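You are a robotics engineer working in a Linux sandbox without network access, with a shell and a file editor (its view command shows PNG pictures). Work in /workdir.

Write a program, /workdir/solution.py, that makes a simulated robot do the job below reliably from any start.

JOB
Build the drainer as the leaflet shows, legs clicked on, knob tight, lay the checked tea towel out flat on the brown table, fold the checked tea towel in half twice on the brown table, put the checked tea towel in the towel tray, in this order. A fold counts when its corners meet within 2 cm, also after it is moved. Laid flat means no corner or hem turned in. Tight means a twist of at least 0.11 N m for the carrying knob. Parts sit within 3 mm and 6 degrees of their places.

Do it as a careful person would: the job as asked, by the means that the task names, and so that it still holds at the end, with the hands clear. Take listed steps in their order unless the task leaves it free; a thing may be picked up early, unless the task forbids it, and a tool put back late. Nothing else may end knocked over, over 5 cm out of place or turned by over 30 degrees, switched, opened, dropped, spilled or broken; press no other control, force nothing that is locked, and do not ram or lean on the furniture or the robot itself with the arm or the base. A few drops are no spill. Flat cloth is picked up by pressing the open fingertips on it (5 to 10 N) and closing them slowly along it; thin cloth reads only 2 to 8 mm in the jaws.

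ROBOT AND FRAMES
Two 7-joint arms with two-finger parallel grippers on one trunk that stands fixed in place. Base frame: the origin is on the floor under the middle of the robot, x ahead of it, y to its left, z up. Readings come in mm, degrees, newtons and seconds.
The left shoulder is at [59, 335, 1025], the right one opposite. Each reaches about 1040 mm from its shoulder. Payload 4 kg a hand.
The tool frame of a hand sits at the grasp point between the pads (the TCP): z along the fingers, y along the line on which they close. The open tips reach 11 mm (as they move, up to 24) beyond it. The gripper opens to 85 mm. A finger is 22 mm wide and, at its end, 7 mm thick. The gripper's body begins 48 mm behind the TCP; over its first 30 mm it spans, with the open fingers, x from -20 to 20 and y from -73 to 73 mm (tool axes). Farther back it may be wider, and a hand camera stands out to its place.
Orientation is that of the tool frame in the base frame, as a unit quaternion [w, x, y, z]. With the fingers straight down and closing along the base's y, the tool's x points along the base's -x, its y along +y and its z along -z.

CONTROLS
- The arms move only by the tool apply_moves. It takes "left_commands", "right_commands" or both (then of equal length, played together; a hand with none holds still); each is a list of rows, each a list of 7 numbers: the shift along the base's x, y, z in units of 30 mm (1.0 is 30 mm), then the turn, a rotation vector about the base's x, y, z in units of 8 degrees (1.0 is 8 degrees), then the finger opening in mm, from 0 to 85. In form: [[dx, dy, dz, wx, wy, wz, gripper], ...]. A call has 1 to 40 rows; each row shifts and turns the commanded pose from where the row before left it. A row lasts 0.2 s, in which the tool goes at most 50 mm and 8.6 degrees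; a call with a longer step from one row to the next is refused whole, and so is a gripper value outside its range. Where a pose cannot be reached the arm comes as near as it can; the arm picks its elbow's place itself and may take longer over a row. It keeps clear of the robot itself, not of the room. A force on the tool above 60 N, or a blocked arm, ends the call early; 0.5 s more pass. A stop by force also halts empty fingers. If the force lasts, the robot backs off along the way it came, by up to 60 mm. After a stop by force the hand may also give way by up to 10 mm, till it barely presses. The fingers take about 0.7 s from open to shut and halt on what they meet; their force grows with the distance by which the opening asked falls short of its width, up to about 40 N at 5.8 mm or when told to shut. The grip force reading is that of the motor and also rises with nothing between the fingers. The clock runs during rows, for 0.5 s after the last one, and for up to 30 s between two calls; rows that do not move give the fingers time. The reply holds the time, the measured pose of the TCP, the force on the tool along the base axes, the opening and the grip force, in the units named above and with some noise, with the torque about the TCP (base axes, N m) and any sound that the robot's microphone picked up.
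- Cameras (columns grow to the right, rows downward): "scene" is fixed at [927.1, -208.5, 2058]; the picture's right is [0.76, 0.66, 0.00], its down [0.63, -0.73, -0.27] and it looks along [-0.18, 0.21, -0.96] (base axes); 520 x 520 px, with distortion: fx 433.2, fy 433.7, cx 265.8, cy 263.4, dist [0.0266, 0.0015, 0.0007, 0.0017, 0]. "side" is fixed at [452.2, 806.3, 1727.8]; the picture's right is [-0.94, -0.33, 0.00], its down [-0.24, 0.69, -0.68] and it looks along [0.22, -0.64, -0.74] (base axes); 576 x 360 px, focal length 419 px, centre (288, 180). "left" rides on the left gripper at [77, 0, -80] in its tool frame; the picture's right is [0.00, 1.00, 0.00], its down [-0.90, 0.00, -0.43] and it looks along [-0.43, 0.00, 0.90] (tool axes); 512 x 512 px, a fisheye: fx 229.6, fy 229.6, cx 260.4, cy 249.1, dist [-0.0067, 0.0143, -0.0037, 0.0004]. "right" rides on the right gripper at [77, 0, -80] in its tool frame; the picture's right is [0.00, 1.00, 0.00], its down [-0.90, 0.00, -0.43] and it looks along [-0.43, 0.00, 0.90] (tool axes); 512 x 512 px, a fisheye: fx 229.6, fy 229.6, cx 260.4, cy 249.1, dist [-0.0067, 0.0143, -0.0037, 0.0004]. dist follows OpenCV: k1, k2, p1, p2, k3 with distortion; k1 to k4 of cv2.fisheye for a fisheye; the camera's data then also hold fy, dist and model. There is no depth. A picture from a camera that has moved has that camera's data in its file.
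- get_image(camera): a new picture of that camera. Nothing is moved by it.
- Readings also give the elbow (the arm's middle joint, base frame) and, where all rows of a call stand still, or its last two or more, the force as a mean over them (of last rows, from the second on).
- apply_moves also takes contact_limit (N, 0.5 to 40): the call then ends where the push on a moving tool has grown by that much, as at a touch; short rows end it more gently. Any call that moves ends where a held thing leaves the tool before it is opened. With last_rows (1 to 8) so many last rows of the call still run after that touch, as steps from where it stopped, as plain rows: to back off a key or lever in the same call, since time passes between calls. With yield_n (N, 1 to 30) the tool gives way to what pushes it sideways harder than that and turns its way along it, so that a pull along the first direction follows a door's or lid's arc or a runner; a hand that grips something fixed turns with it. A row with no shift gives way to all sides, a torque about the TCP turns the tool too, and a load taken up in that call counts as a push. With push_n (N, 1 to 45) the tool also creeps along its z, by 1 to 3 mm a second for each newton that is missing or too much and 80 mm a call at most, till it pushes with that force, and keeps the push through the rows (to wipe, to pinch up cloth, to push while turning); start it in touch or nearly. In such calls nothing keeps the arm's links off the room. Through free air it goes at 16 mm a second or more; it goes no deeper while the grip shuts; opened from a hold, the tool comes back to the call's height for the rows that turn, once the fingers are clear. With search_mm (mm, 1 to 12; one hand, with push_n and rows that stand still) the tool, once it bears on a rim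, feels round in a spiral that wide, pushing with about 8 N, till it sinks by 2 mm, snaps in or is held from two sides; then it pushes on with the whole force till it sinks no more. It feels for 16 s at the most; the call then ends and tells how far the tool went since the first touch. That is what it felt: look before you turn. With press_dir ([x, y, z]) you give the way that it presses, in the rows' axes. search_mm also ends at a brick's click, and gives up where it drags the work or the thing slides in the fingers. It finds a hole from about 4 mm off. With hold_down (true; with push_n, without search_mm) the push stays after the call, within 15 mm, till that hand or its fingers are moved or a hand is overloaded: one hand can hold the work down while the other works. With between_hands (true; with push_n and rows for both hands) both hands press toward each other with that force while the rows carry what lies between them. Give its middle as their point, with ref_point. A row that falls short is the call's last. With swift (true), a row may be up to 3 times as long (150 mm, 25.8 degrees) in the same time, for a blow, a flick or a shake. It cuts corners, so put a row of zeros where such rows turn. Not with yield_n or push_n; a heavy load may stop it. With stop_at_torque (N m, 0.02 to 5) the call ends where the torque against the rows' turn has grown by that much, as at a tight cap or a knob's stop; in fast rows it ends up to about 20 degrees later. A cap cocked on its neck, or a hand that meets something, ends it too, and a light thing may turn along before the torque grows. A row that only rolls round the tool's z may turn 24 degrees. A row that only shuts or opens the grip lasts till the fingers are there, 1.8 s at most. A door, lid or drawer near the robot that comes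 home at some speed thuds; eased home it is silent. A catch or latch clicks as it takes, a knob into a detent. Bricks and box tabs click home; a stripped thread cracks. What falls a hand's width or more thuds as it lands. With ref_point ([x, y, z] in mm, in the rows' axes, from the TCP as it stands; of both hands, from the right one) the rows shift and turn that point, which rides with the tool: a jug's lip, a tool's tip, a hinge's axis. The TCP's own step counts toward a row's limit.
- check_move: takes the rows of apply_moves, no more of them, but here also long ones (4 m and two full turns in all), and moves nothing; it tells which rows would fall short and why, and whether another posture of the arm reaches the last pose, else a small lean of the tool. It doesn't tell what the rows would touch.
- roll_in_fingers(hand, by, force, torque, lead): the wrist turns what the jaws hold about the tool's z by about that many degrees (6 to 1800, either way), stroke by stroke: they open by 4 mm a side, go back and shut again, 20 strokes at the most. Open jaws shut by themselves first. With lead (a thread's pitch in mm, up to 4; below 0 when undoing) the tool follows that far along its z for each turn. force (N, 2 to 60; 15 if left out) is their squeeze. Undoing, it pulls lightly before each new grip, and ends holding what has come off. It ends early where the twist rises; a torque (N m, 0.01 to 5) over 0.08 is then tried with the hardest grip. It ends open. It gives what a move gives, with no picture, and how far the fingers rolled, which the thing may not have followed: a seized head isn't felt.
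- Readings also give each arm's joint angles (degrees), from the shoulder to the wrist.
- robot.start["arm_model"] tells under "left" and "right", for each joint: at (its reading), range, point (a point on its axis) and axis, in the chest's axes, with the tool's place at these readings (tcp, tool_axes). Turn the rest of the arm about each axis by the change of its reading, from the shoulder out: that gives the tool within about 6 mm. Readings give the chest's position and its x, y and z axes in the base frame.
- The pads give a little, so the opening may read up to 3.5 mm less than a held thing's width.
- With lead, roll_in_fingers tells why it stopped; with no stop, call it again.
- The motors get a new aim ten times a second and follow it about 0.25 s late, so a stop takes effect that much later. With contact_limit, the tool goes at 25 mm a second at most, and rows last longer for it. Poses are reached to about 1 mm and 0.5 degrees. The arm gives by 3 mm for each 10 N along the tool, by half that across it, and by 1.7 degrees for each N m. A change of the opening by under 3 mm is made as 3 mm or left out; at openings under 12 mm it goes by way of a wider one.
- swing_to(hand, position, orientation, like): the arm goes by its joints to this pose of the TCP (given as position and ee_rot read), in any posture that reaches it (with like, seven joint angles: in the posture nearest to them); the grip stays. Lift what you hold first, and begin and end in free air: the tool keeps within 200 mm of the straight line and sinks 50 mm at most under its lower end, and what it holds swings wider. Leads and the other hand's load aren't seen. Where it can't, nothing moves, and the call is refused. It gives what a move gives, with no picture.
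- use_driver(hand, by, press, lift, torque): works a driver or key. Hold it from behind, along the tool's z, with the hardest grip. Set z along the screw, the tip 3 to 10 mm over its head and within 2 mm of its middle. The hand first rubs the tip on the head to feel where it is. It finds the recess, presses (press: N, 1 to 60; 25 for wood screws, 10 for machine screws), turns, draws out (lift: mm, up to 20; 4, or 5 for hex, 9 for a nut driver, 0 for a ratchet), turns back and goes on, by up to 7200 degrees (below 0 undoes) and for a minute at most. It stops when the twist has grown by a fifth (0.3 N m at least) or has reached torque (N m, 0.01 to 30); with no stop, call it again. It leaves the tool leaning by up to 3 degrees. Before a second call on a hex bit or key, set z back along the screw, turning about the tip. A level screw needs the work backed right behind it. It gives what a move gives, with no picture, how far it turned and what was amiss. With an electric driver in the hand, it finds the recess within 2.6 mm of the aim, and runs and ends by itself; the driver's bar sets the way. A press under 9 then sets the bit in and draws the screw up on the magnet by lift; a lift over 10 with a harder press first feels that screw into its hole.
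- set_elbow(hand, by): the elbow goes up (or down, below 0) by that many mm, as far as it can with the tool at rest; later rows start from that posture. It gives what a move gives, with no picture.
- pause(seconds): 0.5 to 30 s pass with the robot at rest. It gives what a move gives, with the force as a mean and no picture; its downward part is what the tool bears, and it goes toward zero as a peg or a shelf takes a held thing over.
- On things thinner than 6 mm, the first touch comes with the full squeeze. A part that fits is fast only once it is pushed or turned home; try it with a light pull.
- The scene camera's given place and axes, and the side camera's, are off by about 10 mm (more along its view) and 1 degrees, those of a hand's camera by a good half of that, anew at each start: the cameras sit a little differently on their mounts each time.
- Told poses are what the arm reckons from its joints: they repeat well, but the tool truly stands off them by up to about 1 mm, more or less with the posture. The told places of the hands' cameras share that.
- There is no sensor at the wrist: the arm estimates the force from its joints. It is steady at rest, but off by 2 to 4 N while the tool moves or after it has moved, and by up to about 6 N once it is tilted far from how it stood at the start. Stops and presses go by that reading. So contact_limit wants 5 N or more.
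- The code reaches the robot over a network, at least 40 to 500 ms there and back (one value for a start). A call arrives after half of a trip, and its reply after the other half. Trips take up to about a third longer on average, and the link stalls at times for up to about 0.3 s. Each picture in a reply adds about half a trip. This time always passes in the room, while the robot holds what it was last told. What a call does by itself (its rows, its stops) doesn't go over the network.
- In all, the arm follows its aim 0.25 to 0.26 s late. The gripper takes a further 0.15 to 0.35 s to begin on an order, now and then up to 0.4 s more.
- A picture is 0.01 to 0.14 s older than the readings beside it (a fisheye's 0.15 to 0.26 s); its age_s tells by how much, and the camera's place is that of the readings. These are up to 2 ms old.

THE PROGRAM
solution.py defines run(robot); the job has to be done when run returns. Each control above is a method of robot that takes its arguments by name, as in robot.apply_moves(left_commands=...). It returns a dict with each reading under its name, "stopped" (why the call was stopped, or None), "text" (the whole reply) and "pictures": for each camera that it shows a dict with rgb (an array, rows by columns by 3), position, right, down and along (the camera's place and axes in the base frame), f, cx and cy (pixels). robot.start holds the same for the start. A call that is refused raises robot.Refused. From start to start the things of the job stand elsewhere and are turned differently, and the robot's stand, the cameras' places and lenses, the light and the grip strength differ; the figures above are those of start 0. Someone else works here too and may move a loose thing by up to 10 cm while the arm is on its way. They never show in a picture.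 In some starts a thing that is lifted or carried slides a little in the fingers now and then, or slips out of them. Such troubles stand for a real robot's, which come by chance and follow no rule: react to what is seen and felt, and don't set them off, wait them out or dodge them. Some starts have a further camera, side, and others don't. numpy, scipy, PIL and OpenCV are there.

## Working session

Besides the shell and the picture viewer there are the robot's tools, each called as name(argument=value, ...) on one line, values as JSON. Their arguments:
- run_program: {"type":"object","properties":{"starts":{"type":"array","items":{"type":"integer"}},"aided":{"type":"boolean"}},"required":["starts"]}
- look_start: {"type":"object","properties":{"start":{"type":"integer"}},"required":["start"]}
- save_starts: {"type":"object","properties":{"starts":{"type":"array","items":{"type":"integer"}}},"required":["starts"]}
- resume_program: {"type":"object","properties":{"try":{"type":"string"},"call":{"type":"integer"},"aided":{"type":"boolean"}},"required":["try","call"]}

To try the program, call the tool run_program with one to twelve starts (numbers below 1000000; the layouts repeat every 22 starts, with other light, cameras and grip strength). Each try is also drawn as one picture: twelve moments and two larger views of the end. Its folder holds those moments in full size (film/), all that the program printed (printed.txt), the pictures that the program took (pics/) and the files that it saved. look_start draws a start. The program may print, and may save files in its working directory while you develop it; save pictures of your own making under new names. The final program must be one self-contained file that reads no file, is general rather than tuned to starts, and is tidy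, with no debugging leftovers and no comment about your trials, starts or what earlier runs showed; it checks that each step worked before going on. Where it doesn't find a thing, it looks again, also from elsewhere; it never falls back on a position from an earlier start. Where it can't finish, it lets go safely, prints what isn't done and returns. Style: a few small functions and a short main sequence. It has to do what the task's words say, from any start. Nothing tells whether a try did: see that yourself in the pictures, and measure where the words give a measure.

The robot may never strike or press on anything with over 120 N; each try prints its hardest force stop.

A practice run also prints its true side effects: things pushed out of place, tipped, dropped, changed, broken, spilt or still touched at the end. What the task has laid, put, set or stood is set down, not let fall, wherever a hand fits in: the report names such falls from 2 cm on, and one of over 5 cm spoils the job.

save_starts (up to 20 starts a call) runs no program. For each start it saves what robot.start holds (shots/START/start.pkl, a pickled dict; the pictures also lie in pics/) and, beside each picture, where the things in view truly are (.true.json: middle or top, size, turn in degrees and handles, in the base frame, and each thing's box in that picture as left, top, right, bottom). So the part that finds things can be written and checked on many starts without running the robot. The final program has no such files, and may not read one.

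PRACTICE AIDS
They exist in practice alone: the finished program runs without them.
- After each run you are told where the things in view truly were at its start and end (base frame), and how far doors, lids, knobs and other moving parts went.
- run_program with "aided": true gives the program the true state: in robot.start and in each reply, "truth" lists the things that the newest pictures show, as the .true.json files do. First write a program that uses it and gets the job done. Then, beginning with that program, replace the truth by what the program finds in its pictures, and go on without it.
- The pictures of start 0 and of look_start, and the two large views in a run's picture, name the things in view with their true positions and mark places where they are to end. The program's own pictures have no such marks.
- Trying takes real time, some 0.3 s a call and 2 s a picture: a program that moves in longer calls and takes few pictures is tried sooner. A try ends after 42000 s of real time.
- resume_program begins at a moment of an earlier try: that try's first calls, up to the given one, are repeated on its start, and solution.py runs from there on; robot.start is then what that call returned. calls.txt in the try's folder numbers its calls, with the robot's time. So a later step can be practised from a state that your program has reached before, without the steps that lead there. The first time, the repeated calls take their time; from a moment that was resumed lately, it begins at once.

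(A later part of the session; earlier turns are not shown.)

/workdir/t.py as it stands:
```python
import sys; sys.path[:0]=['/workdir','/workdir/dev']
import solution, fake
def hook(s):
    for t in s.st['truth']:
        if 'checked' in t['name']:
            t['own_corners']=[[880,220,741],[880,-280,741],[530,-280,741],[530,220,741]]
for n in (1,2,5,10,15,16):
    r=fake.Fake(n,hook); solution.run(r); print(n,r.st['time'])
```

View /workdir/v/m.png

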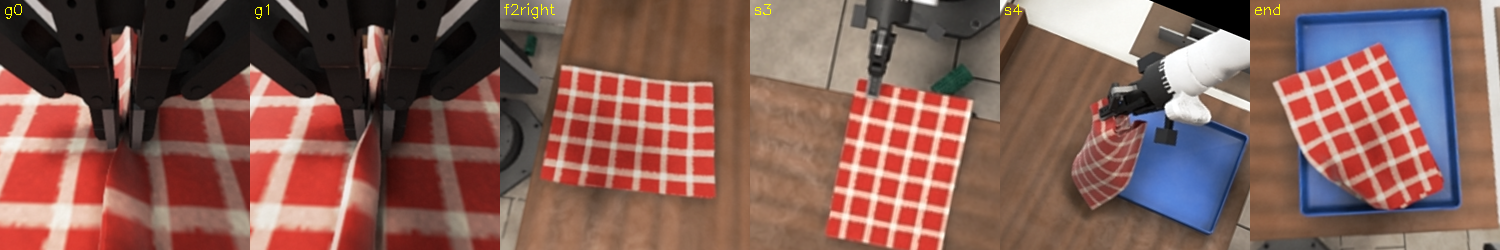

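```bash
cd /workdir; cat src/a_head.py src/b_motion.py src/c_camera.py
```

```text
import itertools

import cv2
import numpy as np
from scipy import ndimage, optimize
from scipy.spatial.transform import Rotation

HANDS = ("left", "right")
SIDE = {"left": 1, "right": -1}
SHOULDER = {hand: np.array([59.0, 335.0 * SIDE[hand], 1025.0]) for hand in HANDS}
FINGERS_DOWN = Rotation.from_quat([0, 1, 0, 0])
TIP = 24.0            # from the TCP to the shut fingertips
HAND_LENGTH = 333.5   # from the wrist to the shut fingertips
REACH = 700.0         # from the shoulder to the wrist
TABLE = 740.0


# ---------------------------------------------------------------- motion
# A pose holds the place of the shut fingertips, the hand's yaw, and its lean:
# a level vector that points where the fingers point, as long as the angle.

def unit(degrees):
    return np.array([np.cos(np.radians(degrees)), np.sin(np.radians(degrees))])


def bearing(v):
    return np.degrees(np.arctan2(v[1], v[0]))


def wrap(degrees, period=360.0):
    return (degrees + period / 2) % period - period / 2


def leaning(lean):
    return Rotation.from_rotvec([lean[1], -lean[0], 0], degrees=True)


def turn_of(pose):
    return leaning(pose[4:6]) * Rotation.from_euler("z", pose[3], degrees=True) * FINGERS_DOWN


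def tip_loss(width):
    """How much shorter the fingers are at this opening."""
    return np.interp(width, [16, 34, 52, 85], [0, 1, 3.7, 13])


def shifted(pose, x=0.0, y=0.0, z=0.0):
    return pose + np.array([x, y, z, 0, 0, 0])


def reach_needed(hand, pose):
    return np.linalg.norm(pose[:3] - turn_of(pose).apply([0, 0, HAND_LENGTH]) - SHOULDER[hand])


def pose_of(hand, xy, z, heading=0.0, lean=(0.0, 0.0), towards=None):
    """A pose with the camera on the side of `heading`, leaning on `towards` until it is in reach."""
    pose = np.array([xy[0], xy[1], z, heading + 180 * SIDE[hand], *lean], float)
    way = unit(bearing(pose[:2] - SHOULDER[hand][:2]) if towards is None else towards)
    while reach_needed(hand, pose) > REACH and np.linalg.norm(pose[4:]) < 80:
        pose[4:] += way
    return pose


class Arms:
    """Plays paths of poses on the two arms and keeps the newest readings."""

    def __init__(self, robot):
        self.robot = robot
        self.opening = {h: float(np.clip(robot.start[h + "_width"], 0, 85)) for h in HANDS}
        self.aim = {h: np.zeros(6) for h in HANDS}
        for hand in HANDS:
            forearm = np.array(robot.start[hand + "_position"][:2]) - robot.start[hand + "_elbow"][:2]
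            self.aim[hand][3] = bearing(forearm) + SIDE[hand] * (180 - robot.start[hand + "_joint angles"][6])
        self.take(robot.start)

    def pose(self, hand):
        w, x, y, z = self.reply[hand + "_ee_rot"]
        turn = Rotation.from_quat([x, y, z, w])
        along = turn.apply([0, 0, 1])
        lean = unit(bearing(along)) * np.degrees(np.arccos(np.clip(-along[2], -1, 1)))
        yaw = bearing((leaning(lean).inv() * turn).apply([-1, 0, 0]))
        yaw = self.aim[hand][3] + wrap(yaw - self.aim[hand][3])
        return np.array([*(self.reply[hand + "_position"] + TIP * along), yaw, *lean])

    def width(self, hand):
        return self.reply[hand + "_width"]

    def force(self, hand):
        return np.array(self.reply[hand + "_contact_force"])

    def heard(self, sound):
        return any(line.startswith("heard") and sound in line for line in self.reply["text"].splitlines())

    def take(self, reply, exact=False):
        """Note a reply. After a plain move the aim is only nudged towards the noisy reading."""
        self.reply = reply
        for hand in HANDS:
            error = self.pose(hand) - self.aim[hand]
            self.aim[hand] += error * (0.3 if exact and np.abs(error).max() < 2.5 else 1.0)

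    def row(self, hand, pose, opening):
        before, after = turn_of(self.aim[hand]), turn_of(pose)
        shift = pose[:3] - self.aim[hand][:3] - after.apply([0, 0, TIP]) + before.apply([0, 0, TIP])
        turn = (after * before.inv()).as_rotvec(degrees=True)
        self.aim[hand], self.opening[hand] = np.array(pose, float), opening
        return [*map(float, shift / 30), *map(float, turn / 8), float(opening)]

    def play(self, tracks, **options):
        """Play one pose and opening per row for each hand; False if that was cut short."""
        for first in range(0, len(next(iter(tracks.values()))), 40):
            yaws = {hand: self.aim[hand][3] for hand in tracks}
            commands = {hand + "_commands": [self.row(hand, *step) for step in track[first:first + 40]]
                        for hand, track in tracks.items()}
            reply = self.robot.apply_moves(**commands, **options)
            for hand in tracks if reply["stopped"] else ():
                self.aim[hand][3] = (self.aim[hand][3] + yaws[hand]) / 2
            self.take(reply, exact=not reply["stopped"] and "push_n" not in options)
            if reply["stopped"]:
                return False
        return True

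    def move(self, paths, opening=None, step=45.0, turn=8.0, **options):
        """Move each hand in `paths` through its poses, the hands keeping pace with each other."""
        paths = {h: [self.aim[h], *np.atleast_2d(p)] for h, p in paths.items()}
        tracks = {h: [] for h in paths}
        for k in range(1, len(next(iter(paths.values())))):
            spans = [p[k] - p[k - 1] for p in paths.values()]
            rows = max(max(np.linalg.norm(s[:3]) / step, np.linalg.norm(s[3:]) / turn) for s in spans)
            shares = np.linspace(0, 1, max(1, int(np.ceil(rows))) + 1)[1:]
            for (hand, path), span in zip(paths.items(), spans):
                width = self.opening[hand] if opening is None else opening
                tracks[hand] += [(path[k - 1] + s * span, width) for s in shares]
        return self.play(tracks, **options)

    def fingers(self, hands, openings, **options):
        """Stand still while the fingers go through these openings, one per row."""
        return self.play({h: [(self.aim[h].copy(), w) for w in openings] for h in hands}, **options)

    def picture(self, camera):
        return self.robot.get_image(camera=camera)["pictures"][camera]


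# ---------------------------------------------------------------- cameras

def project(pic, points):
    """Pixels (column, row) of points in the base frame."""
    local = (np.asarray(points, float) - pic["position"]) @ np.array([pic["right"], pic["down"], pic["along"]]).T
    x, y, z = np.moveaxis(local, -1, 0)
    k = pic.get("dist", [0] * 5)
    if pic.get("model") == "fisheye":
        r = np.hypot(x, y) + 1e-9
        t = np.arctan2(r, z)
        scale = t * np.polyval([k[3], k[2], k[1], k[0], 1], t * t) / r
        u, v = x * scale, y * scale
    else:
        x, y = x / np.maximum(z, 1), y / np.maximum(z, 1)
        r2 = x * x + y * y
        gain = np.polyval([k[4], k[1], k[0], 1], r2)
        u = x * gain + 2 * k[2] * x * y + k[3] * (r2 + 2 * x * x)
        v = y * gain + 2 * k[3] * x * y + k[2] * (r2 + 2 * y * y)
    return np.stack([pic["f"] * u + pic["cx"], pic.get("fy", pic["f"]) * v + pic["cy"]], -1)


def sample(pic, points, image=None):
    """What the picture shows at a two-dimensional array of points."""
    pixels = project(pic, points).astype(np.float32)
    image = pic["rgb"].astype(np.float32) if image is None else image
    return cv2.remap(image, pixels[..., 0], pixels[..., 1], cv2.INTER_LINEAR)


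def grid(low, high, z, grain):
    x, y = np.meshgrid(np.arange(low[0], high[0], grain), np.arange(low[1], high[1], grain), indexing="ij")
    return np.stack([x, y, np.full(x.shape, float(z))], -1)


def disc(radius):
    return cv2.getStructuringElement(cv2.MORPH_ELLIPSE, (2 * int(radius) + 1,) * 2)
```

```bash
cd /workdir; cat dev/dbg.py dev/cloth0.py dev/exp4.py
```

```text
# ---------------------------------------------------------------- DEV ONLY
import pickle, time
LOG = open("log.txt", "w")
def log(*a):
    print(*[np.round(x, 1).tolist() if isinstance(x, (np.ndarray, float)) else x for x in a], file=LOG, flush=True)
def show(A, tag, hands=HANDS):
    r = A.reply
    extra = [l[:90] for l in r['text'].split('\n') if not l.startswith(('time', 'left_', 'right_', 'chest', 'left j', 'right j', 'stopped'))]
    for h in hands:
        log(tag, h[0], 't', r.get('time'), A.pose(h), 'F', r[h + '_contact_force'], 'w', r[h + '_width'], r[h + '_finger_force'], 'j7', r[h + '_joint angles'][6], (r['stopped'] or '')[:70], extra or '')
def truth(A, cam='scene'):
    return A.robot.get_image(camera=cam)['truth']
def towel(A, tag=''):
    for cam in ('scene', 'side', 'left', 'right'):
        for t in truth(A, cam):
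            if 'checked' in t['name']:
                log(tag, 't', A.reply.get('time'), np.int32(t['own_corners']).tolist(), 'open', str(t['lies_open']), 'top', t['top_z'])
                return np.array(t['own_corners'], float)
def snap(A, cam, name):
    pic = A.picture(cam)
    pickle.dump(pic, open(name + '.pkl', 'wb'))
    return pic
BASES = [(610,358),(622,393),(617,394),(618,369),(598,336),(610,387),(621,420),(601,355),(610,360),(615,342),(613,371),(612,368),(621,352),(627,373),(608,363),(622,400),(618,418),(616,348),(614,362),(614,406),(614,421),(614,411)]
def layout(robot):
    b = [t for t in robot.start['truth'] if t['name'] == 'drainer base'][0]['centre'][:2]
    return int(np.argmin(np.linalg.norm(np.array(BASES) - b, axis=1)))
def clear_table(A):
    names = ('cutlery cup', 'drainer leg', 'carrying knob', 'marker ring')
    home = {h: pose_of(h, (474, 230 * SIDE[h]), 936, 0, (10, 0)) for h in HANDS}
    A.move(home, swift=True, step=100, turn=24)
    def job(h, t):
        x, y, _ = t['centre']
        az = bearing(np.array([x - 59, y - 335 * SIDE[h]])); lean = max(0, (np.hypot(x - 59, y - 335 * SIDE[h]) - 660) / 5)
        z = {98: 822, 66: 790, 9: 743}[int(max(t['size'][2], 9))] if t.get('tilt', 0) < 30 else 743; w = min(85, t['size'][0] + 18)
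        g = pose_of(h, (x, y), z, az * (lean > 0), unit(az) * lean); up = shifted(g, z=861 - g[2] + (45 if z > 800 else 0))
        out = up.copy(); out[0] = 430; out[1] = SIDE[h] * max(y * SIDE[h], 110)
        a = A.aim[h]
        tr = [(a + (up - a) * s, w) for s in (.25, .5, .75, 1)] + [(up + (g - up) * s, w) for s in (.4, .8, 1, 1)] + [(g, 0)] * 3 + [(g + (up - g) * s, 0) for s in (.5, 1)]
        return tr + [(up + (out - up) * s, 0) for s in (.33, .66, 1, 1)] + [(out, w + 5)]
    T = [t for t in A.robot.start['truth'] if t['name'] in names]
    for sweep in range(3):
        for group in ([t for t in T if t['name'] == names[0]], [t for t in T if t['name'] != names[0]]):
            group.sort(key=lambda t: -t['centre'][1])
            while group:
                a = group.pop(0); far = [t for t in group if a['centre'][1] - t['centre'][1] > 175 and t['centre'][1] < 90 and a['centre'][1] > -60]
                if far:
                    group.remove(far[0]); A.play({'left': job('left', a), 'right': job('right', far[0])}, swift=True)
                else:
                    h = 'left' if a['centre'][1] > 20 else 'right'; o = 'right' if h == 'left' else 'left'; tr = job(h, a); b = A.aim[o].copy()
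                    A.play({h: tr, o: [(b + (home[o] - b) * min(1, (i + 1) / 3), A.opening[o]) for i in range(len(tr))]}, swift=True)
        T = [t for t in truth(A) if t['name'] in names and t['centre'][2] > 735 and t['centre'][0] > 495]
        log('left over', A.reply['time'], [(t['name'], t['centre']) for t in T])
        if not T: break

def redness(pic, G):
    im = ndimage.gaussian_filter(sample(pic, G), (.7, .7, 0)) + 4
    a, b = np.log(im[..., 0] / im[..., 1]), np.log(im[..., 1] / im[..., 2])
    d = a - 1.5 * b
    wood = (a > .15) & (b > .15) & (a < .75) & (np.abs(d + .2) < .4)
    return np.where((a + b > .25) & (im[..., 0] > 45), d - np.median(d[wood]), 0)
def on_cloth(h, xy, heading, lean=0, z=0):
    p = pose_of(h, xy, TABLE + z, heading, unit(heading) * lean, heading)
    return shifted(p, z=11 * np.sin(np.radians(np.linalg.norm(p[4:]))))
def pinch(A, P, w, f=8, tag='', rows=6):
    P = {h: shifted(p, z=3 - tip_loss(w)) for h, p in P.items()}
    A.move({h: [shifted(A.aim[h], z=max(0, 815 - A.aim[h][2])), shifted(p, z=70), shifted(p, z=20), shifted(p, z=6), p] for h, p in P.items()}, opening=w)
    A.fingers(list(P), [w] * 3 + list(np.linspace(w, 0, rows + 1)[1:]) + [0], **(dict(push_n=f, press_dir=[0, 0, -1]) if f else {}))
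    A.move({h: shifted(A.aim[h], z=20) for h in P}, step=10)
    log(tag, 't', A.reply['time'], 'w', w, 'f', f, [(h[0], np.int32(p[:2]).tolist(), np.int32(p[3:]).tolist(), A.width(h)) for h, p in P.items()], (A.reply['stopped'] or '')[:60])
    return [A.width(h) for h in P]
def let_go(A, hands, w):
    A.fingers(hands, [w])
    A.move({h: [shifted(A.aim[h], z=15), shifted(A.aim[h], z=70)] for h in hands}, step=30)
def slide(A, spots, dx, top, f=6, w=85):
    P = {h: pose_of(h, xy, top + 2 - tip_loss(w)) for h, xy in spots.items()}
    A.move({h: [shifted(p, z=70), shifted(p, z=15), p] for h, p in P.items()}, opening=w)
    A.play({h: [(shifted(A.aim[h], x=dx * s), w) for s in (0, 0, .1, .25, .4, .55, .7, .85, 1, 1)] for h in P}, push_n=f, press_dir=[0, 0, -1])
    show(A, 'slid', list(P))
    A.move({h: [shifted(A.aim[h], z=15), shifted(A.aim[h], z=90)] for h in P}, step=30)
def by_faces(A, h, y, top, lean=75, beta=0, edge=500):
    s, c = np.sin(np.radians(lean)), np.cos(np.radians(lean)); u = unit(beta); tip = np.array([edge - 4 - 11 * abs(u[1]), y])
    def at(w, back=0, z=0): return pose_of(h, tip + u * (tip_loss(w) * s + w / 2 * c - back), (TABLE + top) / 2 + z, beta + 90, u * lean)
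    A.move({h: [at(85, 30, 120), at(85, 85, 0), at(85, 40, -5), at(85, 0, -5)]}, opening=85); show(A, 'faces at', [h])
    log(A.reply[h + '_joint angles'], A.reply[h + '_elbow'])
    A.play({h: [(at(w), w) for w in (70, 55, 40, 25, 10, 0, 0)]}); show(A, 'faces shut', [h])
def spread_of(E): return None if E is None else np.array([np.linalg.norm(E[i] - E[j]) for i in range(4) for j in range(i)])
def towel_mask(pics, z):
    G = grid((440, -560), (1100, 560), z, 2)
    m = np.where(G[..., 1] > -20, redness(pics[0], G), redness(pics[1], G)) > .42
    m = cv2.morphologyEx(cv2.morphologyEx(m.astype(np.uint8), cv2.MORPH_OPEN, disc(1)), cv2.MORPH_CLOSE, disc(7))
    lab, n = ndimage.label(ndimage.binary_fill_holes(m))
    return G[..., :2], lab == 1 + np.argmax(ndimage.sum(m, lab, range(1, n + 1)))
def look(A, name, z=742):
    A.move({h: [shifted(A.aim[h], z=max(0, 840 - A.aim[h][2])), pose_of(h, (594, SIDE[h] * 150 - 20), 996, 0, (10, 0))] for h in HANDS}, opening=85)
    return (*towel_mask([snap(A, h, name + h) for h in HANDS], z), towel(A, name))
def carry(A, y, end=33):
    h = 'right'; by_faces(A, h, y, 748); snap(A, 'scene', 's3')
    def at(xy, z, lean, b): return pose_of(h, xy, z, b + 90, unit(b) * lean)
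    D = np.array([590, -488]); u = unit(end)
    A.move({h: [at((520, y), 800, 68, 0), at((600, y), 950, 45, 0), at((700, -150), 1090, 40, 15), at(D + u * 260, 1090, 45, end)]}, step=30)
    A.fingers([h], [0] * 2); show(A, 'hang', [h]); towel(A, 'carry hang'); snap(A, 'scene', 's4')
    A.move({h: [at(D + u * 255, 1035, 45, end), at(D + u * 205, 960, 42, end), at(D + u * 50, 795, 30, end), at(D, 758, 24, end)]}, step=25); show(A, 'in tray', [h]); towel(A, 'in tray')
    let_go(A, [h], 26)
    A.move({h: pose_of(h, (594, -420), 996, 0, (10, 0))}, opening=85); snap(A, h, 'end'); log('end spread', spread_of(towel(A, 'end')))
def gather(A, h, p, w, f, tag):
    p = shifted(p, z=5 - tip_loss(w))
    A.move({h: [shifted(p, z=8), p]}, opening=w)
    A.fingers([h], [w] * 2 + list(np.linspace(w, 0, 9)[1:]) + [0], push_n=f, press_dir=[0, 0, -1])
    log(tag, w, f, 'width', A.width(h), A.reply[h + '_finger_force']); towel(A, tag); snap(A, h, tag)
def fold_two(A, mid, head, stages, f, sweep=40, y=-60):
    h = 'right'; p = on_cloth(h, mid, head)
    A.move({'left': pose_of('left', (470, 380), 1010, 0, (10, 0)), h: shifted(p, z=60)}, opening=stages[0])
    for k, w in enumerate(stages):
        if k: A.play({h: [(shifted(A.aim[h], z=z), o) for z, o in ((8, 0), (8, 20), (8, w))]})
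        gather(A, h, p, w, f, 'g%d' % k)
    def at(x, y, z, head=90): return pose_of(h, (x, y), z, head, towards=0)
    A.move({h: [at(*mid, 880, head), at(*mid, 1020, head)]}, step=30); towel(A, 'f2 hang'); log('w', A.width(h))
    A.move({h: at(460, y, 1020)}, step=30, turn=6); A.fingers([h], [0] * 2); towel(A, 'f2 hang')
    A.move({h: [at(460, y, 870), at(530, y, 800), at(715, y, 765), at(735, y, 753)]}, step=25); towel(A, 'laid')
    A.fingers([h], [22]); p = A.aim[h]
    A.move({h: [shifted(p, z=18), shifted(p, x=sweep, z=26), shifted(p, x=sweep, z=70)]}, step=15)
def twist(A, h, a, b, by, top, f=10, w=85):
    p = pose_of(h, a, top + 2 - tip_loss(w), -by / 2); q = p + np.array([*(b - a), 0, by, 0, 0])
    A.move({h: [shifted(p, z=70), shifted(p, z=15), p]}, opening=w); p = A.aim[h].copy()
    A.play({h: [(p + (q - p) * [1, 1, 0, 1, 0, 0] * s, w) for s in (0, 0, *np.linspace(.05, 1, 12), 1)]}, push_n=f, press_dir=[0, 0, -1]); show(A, 'twisted', [h])
    A.move({h: [shifted(A.aim[h], z=15), shifted(A.aim[h], z=90)]}, step=30)
def run(robot):
    A = Arms(robot)
    fold_two(A, np.array([622, -22.5]), 0, (50, 70), 12)
    XY, mask, C = look(A, 'f2', 746); log('fold2 spread', spread_of(C))
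    A.move({'left': pose_of('left', (520, 380), 1010, 0, (10, 0))})
    D = C[:, :2].mean(0); a = D + [90, 80]
    twist(A, 'right', a, a + [470, -100] - D, 0, 748); C = towel(A, 'slid'); log('spread', spread_of(C))
    carry(A, C[:, 1].mean() + 24)
```

```bash
cd /workdir; cat dev/exp3.py; cat dev/cam.py; cat dev/fake.py; cat scratch/t.py; ls runs
```

```text
def redness(pic, G):
    im = ndimage.gaussian_filter(sample(pic, G), (.7, .7, 0)) + 4
    a, b = np.log(im[..., 0] / im[..., 1]), np.log(im[..., 1] / im[..., 2])
    d = a - 1.5 * b
    wood = (a > .15) & (b > .15) & (a < .75) & (np.abs(d + .2) < .4)
    return np.where((a + b > .25) & (im[..., 0] > 45), d - np.median(d[wood]), 0)
def towel_mask(pics, z):
    G = grid((440, -560), (1100, 560), z, 2)
    m = np.where(G[..., 1] > -20, redness(pics[0], G), redness(pics[1], G)) > .42
    m = cv2.morphologyEx(cv2.morphologyEx(m.astype(np.uint8), cv2.MORPH_OPEN, disc(1)), cv2.MORPH_CLOSE, disc(7))
    lab, n = ndimage.label(ndimage.binary_fill_holes(m))
    return G[..., :2], lab == 1 + np.argmax(ndimage.sum(m, lab, range(1, n + 1)))

def on_cloth(h, xy, heading, lean=0, z=0):
    p = pose_of(h, xy, TABLE + z, heading, unit(heading) * lean, heading)
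    return shifted(p, z=11 * np.sin(np.radians(np.linalg.norm(p[4:]))))
def pinch(A, P, w, f=8, tag='', rows=6):
    P = {h: shifted(p, z=3 - tip_loss(w)) for h, p in P.items()}
    A.move({h: [shifted(A.aim[h], z=max(0, 815 - A.aim[h][2])), shifted(p, z=70), shifted(p, z=20), shifted(p, z=6), p] for h, p in P.items()}, opening=w)
    A.fingers(list(P), [w] * 3 + list(np.linspace(w, 0, rows + 1)[1:]) + [0], **(dict(push_n=f, press_dir=[0, 0, -1]) if f else {}))
    A.move({h: shifted(A.aim[h], z=20) for h in P}, step=10)
    log(tag, 't', A.reply['time'], 'w', w, 'f', f, [(h[0], np.int32(p[:2]).tolist(), np.int32(p[3:]).tolist(), A.width(h)) for h, p in P.items()], (A.reply['stopped'] or '')[:60])
    return [A.width(h) for h in P]
def look(A, name, z=742):
    A.move({h: [shifted(A.aim[h], z=max(0, 840 - A.aim[h][2])), pose_of(h, (594, SIDE[h] * 150 - 20), 996, 0, (10, 0))] for h in HANDS}, opening=85)
    return (*towel_mask([snap(A, h, name + h) for h in HANDS], z), towel(A, name))
def best_spot(XY, mask, aim, closing, w, margin):
    room = ndimage.distance_transform_edt(mask) * 2
    d = closing * (w / 2 + 4) / 2
    ok = np.minimum(ndimage.shift(room, d, order=1), ndimage.shift(room, -d, order=1)) >= margin
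    ok &= (XY[..., 0] > 512) & (XY[..., 1] > -300 + w / 2 + 14)
    return XY[ok][np.argmax(XY[ok] @ aim)]
def stretch(A, most=520):
    gap = A.aim['left'][1] - A.aim['right'][1]
    A.move({h: shifted(A.aim[h], y=(most - gap) / 2 * SIDE[h]) for h in HANDS}, step=5, contact_limit=5)
    gap = A.aim['left'][1] - A.aim['right'][1]; log('gap', gap, [A.width(h) for h in HANDS])
    return gap
def let_go(A, hands, w, spread=0, press=0):
    push = dict(push_n=press, press_dir=[0, 0, -1]) if press else {}
    if press: A.fingers(hands, [0] * 2, **push)
    if spread: A.play({h: [(shifted(A.aim[h], y=SIDE[h] * spread * s), w * s) for s in (.2, .4, .6, .8, 1, 1)] for h in hands}, **push)
    else: A.fingers(hands, [w])
    A.move({h: [shifted(A.aim[h], z=15), shifted(A.aim[h], z=70)] for h in hands}, step=30)
def corner_pinch(A, XY, mask, side, P):
    (_, _), (a, b), ang = cv2.minAreaRect(XY[mask].astype(np.float32))
    head = float(np.clip(wrap(ang + (90 if a > b else 0), 180), -30, 30)); v = unit(head); u = unit(head + 90); w = P['w']
    for extra in (0, 8):
        xy = {h: best_spot(XY, mask, SIDE[h] * u + side * v, u, w, P['m'] + extra) for h in HANDS}
        if min(pinch(A, {h: on_cloth(h, xy[h], head, 12) for h in HANDS}, w + extra, tag='corners')) > .8: return True
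        A.move({h: shifted(A.aim[h], z=-12) for h in HANDS}); let_go(A, HANDS, w + 10)
def lay(A, side, P, heads=(0, 0), half=185):
    def at(x, z, lean): return {h: pose_of(h, (x, -22 + SIDE[h] * half), z, hd, (lean, 0)) for h, hd in zip(HANDS, heads)}
    def through(*way, **k): A.move({h: [p[h] for p in way] for h in HANDS}, **k)
    A.move({h: shifted(A.aim[h], z=80) for h in HANDS})
    through(at(760, 1150, 35) if side < 0 else at(640, 1150, 20))
    half = (stretch(A) - 6) / 2
    if side < 0:
        through(at(900, 1170, 55)); A.fingers(HANDS, [0] * 2); towel(A, 'hang')
        through(at(870, 1120, 52), at(790, 1075, 45), at(560, 830, 25), at(475, 765, 20), step=30); let_go(A, HANDS, 30)
    else:
        through(at(455, 1150, 10)); A.fingers(HANDS, [0] * 2); towel(A, 'hang')
        through(at(455, 1040, 10), at(500, 950, 10), at(720, 810, 15), at(845, 760, 24), at(875, 748, 24), step=30); let_go(A, HANDS, P['wr'], P['spread'], P['press'])
def flat(C):
    if C is None: return False
    s = [np.linalg.norm(C[i] - C[i - 1]) for i in range(4)]; d = [np.linalg.norm(C[0] - C[2]), np.linalg.norm(C[1] - C[3])]
    log('sides', np.array(s), np.array(d))
    return min(d) > 600 and C[:, 2].max() < 756
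def spread_of(E): return None if E is None else np.array([np.linalg.norm(E[i] - E[j]) for i in range(4) for j in range(i)])
def run(robot):
    k = layout(robot); A = Arms(robot)
    keys = 'first spot h0 h1 z w0 f0  w m wr spread press  w1 in1 w2 carry rim'.split()
    P = dict(zip(keys, {
        0: ('Z', (792, -75), -35, 45, 0, 32, 8,   32, 12, 44, 20, 7, 36, 14, 60, 'edge', 1),
        1: ('Z', (795, -110), -35, 45, 0, 32, 8,  32, 12, 36, 16, 7, 40, 16, 70, 'top', 0),
        2: ('Z', (785, -75), 15, 105, 0, 32, 8,   32, 12, 50, 25, 5, 36, 18, 50, 'top', 1),
        3: ('Y', (781, -22), 45, 135, 9, 36, 0,   32, 12, 44, 20, 7, 36, 14, 60, 'edge', 0),
        5: ('Y', (768, -7), 45, 135, 6, 50, 0,    32, 12, 40, 20, 5, 40, 12, 70, 'top', 1),
        6: ('Y', (772, -11), 45, 135, 1, 60, 0,   36, 12, 44, 20, 7, 32, 16, 60, 'edge', 1),
        13: ('Y', (781, -22), 45, 135, 0, 36, 8,  32, 10, 44, 20, 7, 36, 14, 50, 'top', 0),
        14: ('X1', (815, -95), -30, 60, 0, 32, 8, 32, 12, 44, 20, 7, 36, 14, 60, 'top', 1),
        15: ('X2', (805, -85), -30, 60, 0, 32, 8, 32, 12, 40, 18, 6, 40, 14, 70, 'edge', 0),
        16: ('Y', (775, -24), 10, 100, 4, 40, 0,  32, 12, 44, 20, 7, 36, 14, 60, 'top', 1),
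        19: ('Z', (785, -75), 15, 0, 0, 32, 8,    32, 12, 44, 20, 7, 36, 14, 60, 'edge', 1)}[k])); log(P)
    clear_table(A)
    A.move({h: pose_of(h, (650, SIDE[h] * 170), 900, 0, (10, 0)) for h in HANDS})
    L = on_cloth('left', (794, 104), -15, 20); R = on_cloth('right', P['spot'], P['h0'], 12, P['z'])
    if P['first'] != 'X1':
        pinch(A, {'left': L}, 32, tag='c3'); A.move({'left': A.aim['left'] + [0, 10, 0, 0, 0, -28]})
    if pinch(A, {'right': R}, P['w0'], P['f0'], 'flap')[0] < .8:
        let_go(A, ['right'], 40); pinch(A, {'right': on_cloth('right', (781, -22), 45, 12, 4)}, 40, 4, 'flap again')
    towel(A, 'held'); snap(A, 'right', 'held')
    if P['first'][0] == 'X':
        way = {'right': [shifted(A.aim['right'], z=50), pose_of('right', (720, -170), 810, P['h1'], (10, 0)), pose_of('right', (600, -200), 750, P['h1'])]}
        if P['first'] == 'X2': way['left'] = [shifted(A.aim['left'], z=30), pose_of('left', (720, 130), 800, 0, (10, 0)), pose_of('left', (560, 150), 750, 0)]
        A.move(way, step=30); let_go(A, list(way), 40)
        XY, mask, C = look(A, 'o0')
        if not corner_pinch(A, XY, mask, -1, P): return
        lay(A, -1, P, half=170)
    else:
        A.move({'right': A.aim['right'] + [0, -60, 50, 20, 0, 0]})
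        lay(A, -1, P, (0, P['h1']), 170)
    XY, mask, C = look(A, 'o1')
    if not corner_pinch(A, XY, mask, 1, P): return
    lay(A, 1, P)
    XY, mask, C = look(A, 'o2')
    if not flat(C): return
    near, far = [sorted(p, key=lambda i: -C[i, 1]) for p in sorted([(0, 1), (2, 3)], key=lambda p: C[list(p), 0].sum())]
    M = {h: (C[i, :2] + C[j, :2]) / 2 for h, i, j in zip(HANDS, near, far)}; u = M['left'] - M['right']; u /= np.linalg.norm(u)
    for extra in (0, 10):
        if min(pinch(A, {h: on_cloth(h, M[h] - SIDE[h] * u * (P['in1'] + extra), bearing(-SIDE[h] * u)) for h in HANDS}, P['w1'] + extra, tag='fold1')) > .8: break
        A.move({h: shifted(A.aim[h], z=-15) for h in HANDS}); let_go(A, HANDS, P['w1'] + 10)
    half = np.linalg.norm(M['left'] - M['right']) / 2 - P['in1'] - extra
    def at(x, z): return {h: pose_of(h, (x, -22 + SIDE[h] * half), z, -90 * SIDE[h]) for h in HANDS}
    def through(*way, **k): A.move({h: [p[h] for p in way] for h in HANDS}, **k)
    through(at(680, 850), at(620, 960), at(460, 960), step=30); towel(A, 'f1 hang')
    through(at(460, 830), at(520, 785), at(690, 760), at(705, 750), step=25); let_go(A, HANDS, 16)
    XY, mask, D = look(A, 'f1')
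    if D is None: return
    log('fold1 err', np.array([D[i] - D[j] for i, j in zip(near, far)]))
    ends = [(D[i, :2] + D[j, :2]) / 2 for i, j in zip(near, far)]; u = ends[0] - ends[1]; u /= np.linalg.norm(u); v = unit(bearing(u) - 90)
    mid = (ends[0] + ends[1]) / 2 + v * 91; h = 'right'
    A.move({'left': pose_of('left', (470, 380), 1010, 0, (10, 0))})
    for w, f in ((P['w2'], 8), (80, 12)):
        if pinch(A, {h: on_cloth(h, mid, bearing(v), 0, 1)}, w, f, 'fold2', rows=8)[0] > 2.8 or f > 10: break
        A.move({h: shifted(A.aim[h], z=-15)}); let_go(A, [h], w)
    def at(x, y, z, head=90): return pose_of(h, (x, y), z, head)
    A.move({h: [at(*mid, 880, bearing(v)), at(*mid, 1020, bearing(v))]}, step=30); towel(A, 'f2 hang')
    A.move({h: at(460, -150, 1020)}, step=30, turn=6); A.fingers([h], [0] * 2); snap(A, 'side', 'f2hang')
    A.move({h: [at(460, -150, 870), at(530, -150, 800), at(750, -150, 765), at(770, -150, 753)]}, step=25); let_go(A, [h], 20)
    XY, mask, E = look(A, 'f2'); log('fold2 spread', spread_of(E))
    A.move({'left': pose_of('left', (470, 380), 1010, 0, (10, 0))})
    pts = XY[mask]; x0 = np.percentile(pts[:, 0], 99); y0 = np.median(pts[pts[:, 0] > x0 - 60, 1])
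    for w, f, back in ((60, 8, {'edge': 18, 'top': 42}[P['carry']]), (60, 12, 50)):
        if pinch(A, {h: pose_of(h, (x0 - back, y0), TABLE + 4, 90)}, w, f, 'carry', rows=8)[0] > 5 or f > 10: break
        A.move({h: shifted(A.aim[h], z=-15)}); let_go(A, [h], w)
    A.move({h: [at(x0 - 90, y0, 900), at(x0 - 180, y0, 1040), at(520, -420, 1040)]}, step=30); towel(A, 'carry hang'); snap(A, 'side', 'carryhang'); log('w', A.width(h))
    way = [at(490, -420, 940), at(580, -420, 840)] if P['rim'] else [at(570, -420, 1020), at(620, -420, 975)]
    A.move({h: way + [at(780, -420, 790), at(815, -420, 762)]}, step=25); show(A, 'in tray', [h]); let_go(A, [h], 30)
    A.move({h: pose_of(h, (594, -420), 996, 0, (10, 0))}, opening=85); snap(A, h, 'end')
    log('end spread', spread_of(towel(A, 'end')))
import numpy as np, cv2, pickle, json
def project(pic,P):
    P=np.asarray(P,float); d=P-np.asarray(pic['position'],float)
    x=d@np.asarray(pic['right']); y=d@np.asarray(pic['down']); z=d@np.asarray(pic['along'])
    k=pic.get('dist'); fy=pic.get('fy',pic['f'])
    if pic.get('model')=='fisheye':
        r=np.hypot(x,y)+1e-9; t=np.arctan2(r,z); t2=t*t
        s=t*(1+t2*(k[0]+t2*(k[1]+t2*(k[2]+t2*k[3]))))/r
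        u,v=x*s,y*s
    else:
        u,v=x/z,y/z
        if k is not None:
            r2=u*u+v*v; g=1+r2*(k[0]+r2*(k[1]+r2*k[4]))
            u,v=u*g+2*k[2]*u*v+k[3]*(r2+2*u*u), v*g+k[2]*(r2+2*v*v)+2*k[3]*u*v
    return np.stack([pic['f']*u+pic['cx'],fy*v+pic['cy']],-1)
def rays(pic,uv):
    uv=np.asarray(uv,float); u=(uv[...,0]-pic['cx'])/pic['f']; v=(uv[...,1]-pic['cy'])/pic.get('fy',pic['f']); k=pic.get('dist')
    if pic.get('model')=='fisheye':
        rd=np.hypot(u,v)+1e-9; t=rd.copy()
        for _ in range(8):
            t2=t*t; t=rd/(1+t2*(k[0]+t2*(k[1]+t2*(k[2]+t2*k[3]))))
        x,y,z=np.sin(t)*u/rd,np.sin(t)*v/rd,np.cos(t)
    else:
        x,y=u.copy(),v.copy()
        if k is not None:
            for _ in range(8):
                r2=x*x+y*y; g=1+r2*(k[0]+r2*(k[1]+r2*k[4]))
                x,y=(u-2*k[2]*x*y-k[3]*(r2+2*x*x))/g,(v-k[2]*(r2+2*y*y)-2*k[3]*x*y)/g
        z=np.ones_like(x)
    d=x[...,None]*np.asarray(pic['right'])+y[...,None]*np.asarray(pic['down'])+z[...,None]*np.asarray(pic['along'])
    return d/np.linalg.norm(d,axis=-1,keepdims=True)
def on_plane(pic,uv,z):
    d=rays(pic,uv); p=np.asarray(pic['position'],float)
    return p+d*((z-p[2])/d[...,2])[...,None]
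def planeview(pic,o,ax,ay,W,H):
    g=np.asarray(o,float)+np.arange(W)[None,:,None]*np.asarray(ax,float)+np.arange(H)[:,None,None]*np.asarray(ay,float)
    m=project(pic,g).astype(np.float32)
    return cv2.remap(pic['rgb'],m[...,0],m[...,1],cv2.INTER_CUBIC)
def look_at(pic,P,half,N=400):
    """pinhole view at P, upright, half-width 'half' mm"""
    P=np.asarray(P,float); a=P-pic['position']; a/=np.linalg.norm(a)
    r=np.cross(a,[0,0,1.]); r/=np.linalg.norm(r); d=np.cross(a,r); s=2*half/N
    return planeview(pic,P-r*half-d*half,r*s,d*s,N,N)
def load(f):
    if f.endswith('.pkl'): return pickle.load(open(f,'rb'))
    p=json.load(open(f[:-4]+'.json')); p={k:(np.array(v) if isinstance(v,list) else v) for k,v in p.items()}
    p['rgb']=cv2.imread(f)[...,::-1].copy(); return p
def save(f,rgb): cv2.imwrite(f,np.ascontiguousarray(rgb[...,::-1]))
def triang(obs):
    A=np.zeros((3,3));b=np.zeros(3)
    for pic,uv in obs:
        d=rays(pic,uv);M=np.eye(3)-np.outer(d,d);A+=M;b+=M@pic['position']
    return np.linalg.solve(A,b)
"""kinematic stand-in robot to catch syntax/limit errors before a real run"""
import pickle, json, numpy as np, copy
from scipy.spatial.transform import Rotation as Rot
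class Fake:
    class Refused(Exception): pass
    def __init__(s,n,hook=None):
        s.start=pickle.load(open(f'/workdir/shots/{n}/start.pkl','rb')); s.start['truth']=json.load(open(f'/workdir/shots/{n}/pics/000_scene.true.json'))['things']
        s.st={k:v for k,v in s.start.items() if k!='pictures'}; s.st['pictures']={}; s.hook=hook; s.worst=0
    def apply_moves(s,**k):
        st=s.st=copy.deepcopy(s.st); n=0
        for h,sg in(('left',1),('right',-1)):
            rows=k.get(h+'_commands')
            if not rows: continue
            assert len(rows)<=40; n=len(rows)
            p=np.array(st[h+'_position']); q=st[h+'_ee_rot']; R=Rot.from_quat([*q[1:],q[0]]); m=3 if k.get('swift') else 1
            for r in rows:
                r=np.array(r); w=r[3:6]*8
                pure=np.linalg.norm(r[:3])<1e-6 and np.linalg.norm(np.cross(w,R.apply([0,0,1])))<0.3
                assert np.linalg.norm(r[:3])*30<=50*m and np.linalg.norm(w)<=max(8.6*m,24*pure) and 0<=r[6]<=85,(h,r)
                p=p+r[:3]*30; R=Rot.from_rotvec(w,degrees=True)*R
                st[h+'_joint angles'][6]+=sg*(w@R.apply([0,0,1]))
                d=np.linalg.norm(p-R.apply([0,0,309.5])-[59,335*sg,1025])
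                if d>725 or d<262: print('  far',h,p.round(),round(d),'t',round(st['time'],1))
            q=R.as_quat(); st[h+'_position']=list(p); st[h+'_ee_rot']=[q[3],*q[:3]]; st[h+'_width']=max(rows[-1][6],2)
        st['time']+=n*.2+.8; return st
    def get_image(s,camera):
        if s.hook: s.hook(s)
        return dict(pictures={camera:s.start['pictures'][camera]},truth=s.st['truth'],stopped=None,text='')
    def set_elbow(s,**k): return s.st
import sys; sys.path[:0]=['/workdir','/workdir/dev']
import solution as S, fake, numpy as np, pickle, cam
def hook(s):
    for t in s.st['truth']:
        if 'checked' in t['name']:
            t['own_corners']=[[538, 239, 741], [539, -278, 741], [535, -279, 743], [534, 237, 742]] if s.st["time"]<30 else [[525,-130,741]]*4
    for h in S.HANDS: s.start['pictures'][h]=cam.load('/workdir/runs/011_start19/f1%s.pkl'%h)
r=fake.Fake(0,hook); S.run(r); print(r.st['time'])
003_start0
004_start0
005_start0
006_start0
007_start0
008_start1
008_start2
008_start3
008_start4
008_start5
008_start6
009_start1
009_start10
009_start11
009_start13
009_start15
009_start16
009_start2
009_start3
009_start5
009_start6
010_start0
010_start1
010_start13
010_start14
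010_start15
010_start16
010_start19
010_start2
010_start3
010_start5
010_start6
011_start0
011_start1
011_start13
011_start14
011_start15
011_start16
011_start19
011_start2
011_start3
011_start5
011_start6
012_start0
013_start19
014_start19
015_start19
016_start19
017_start19
018_start19
019_start19
```

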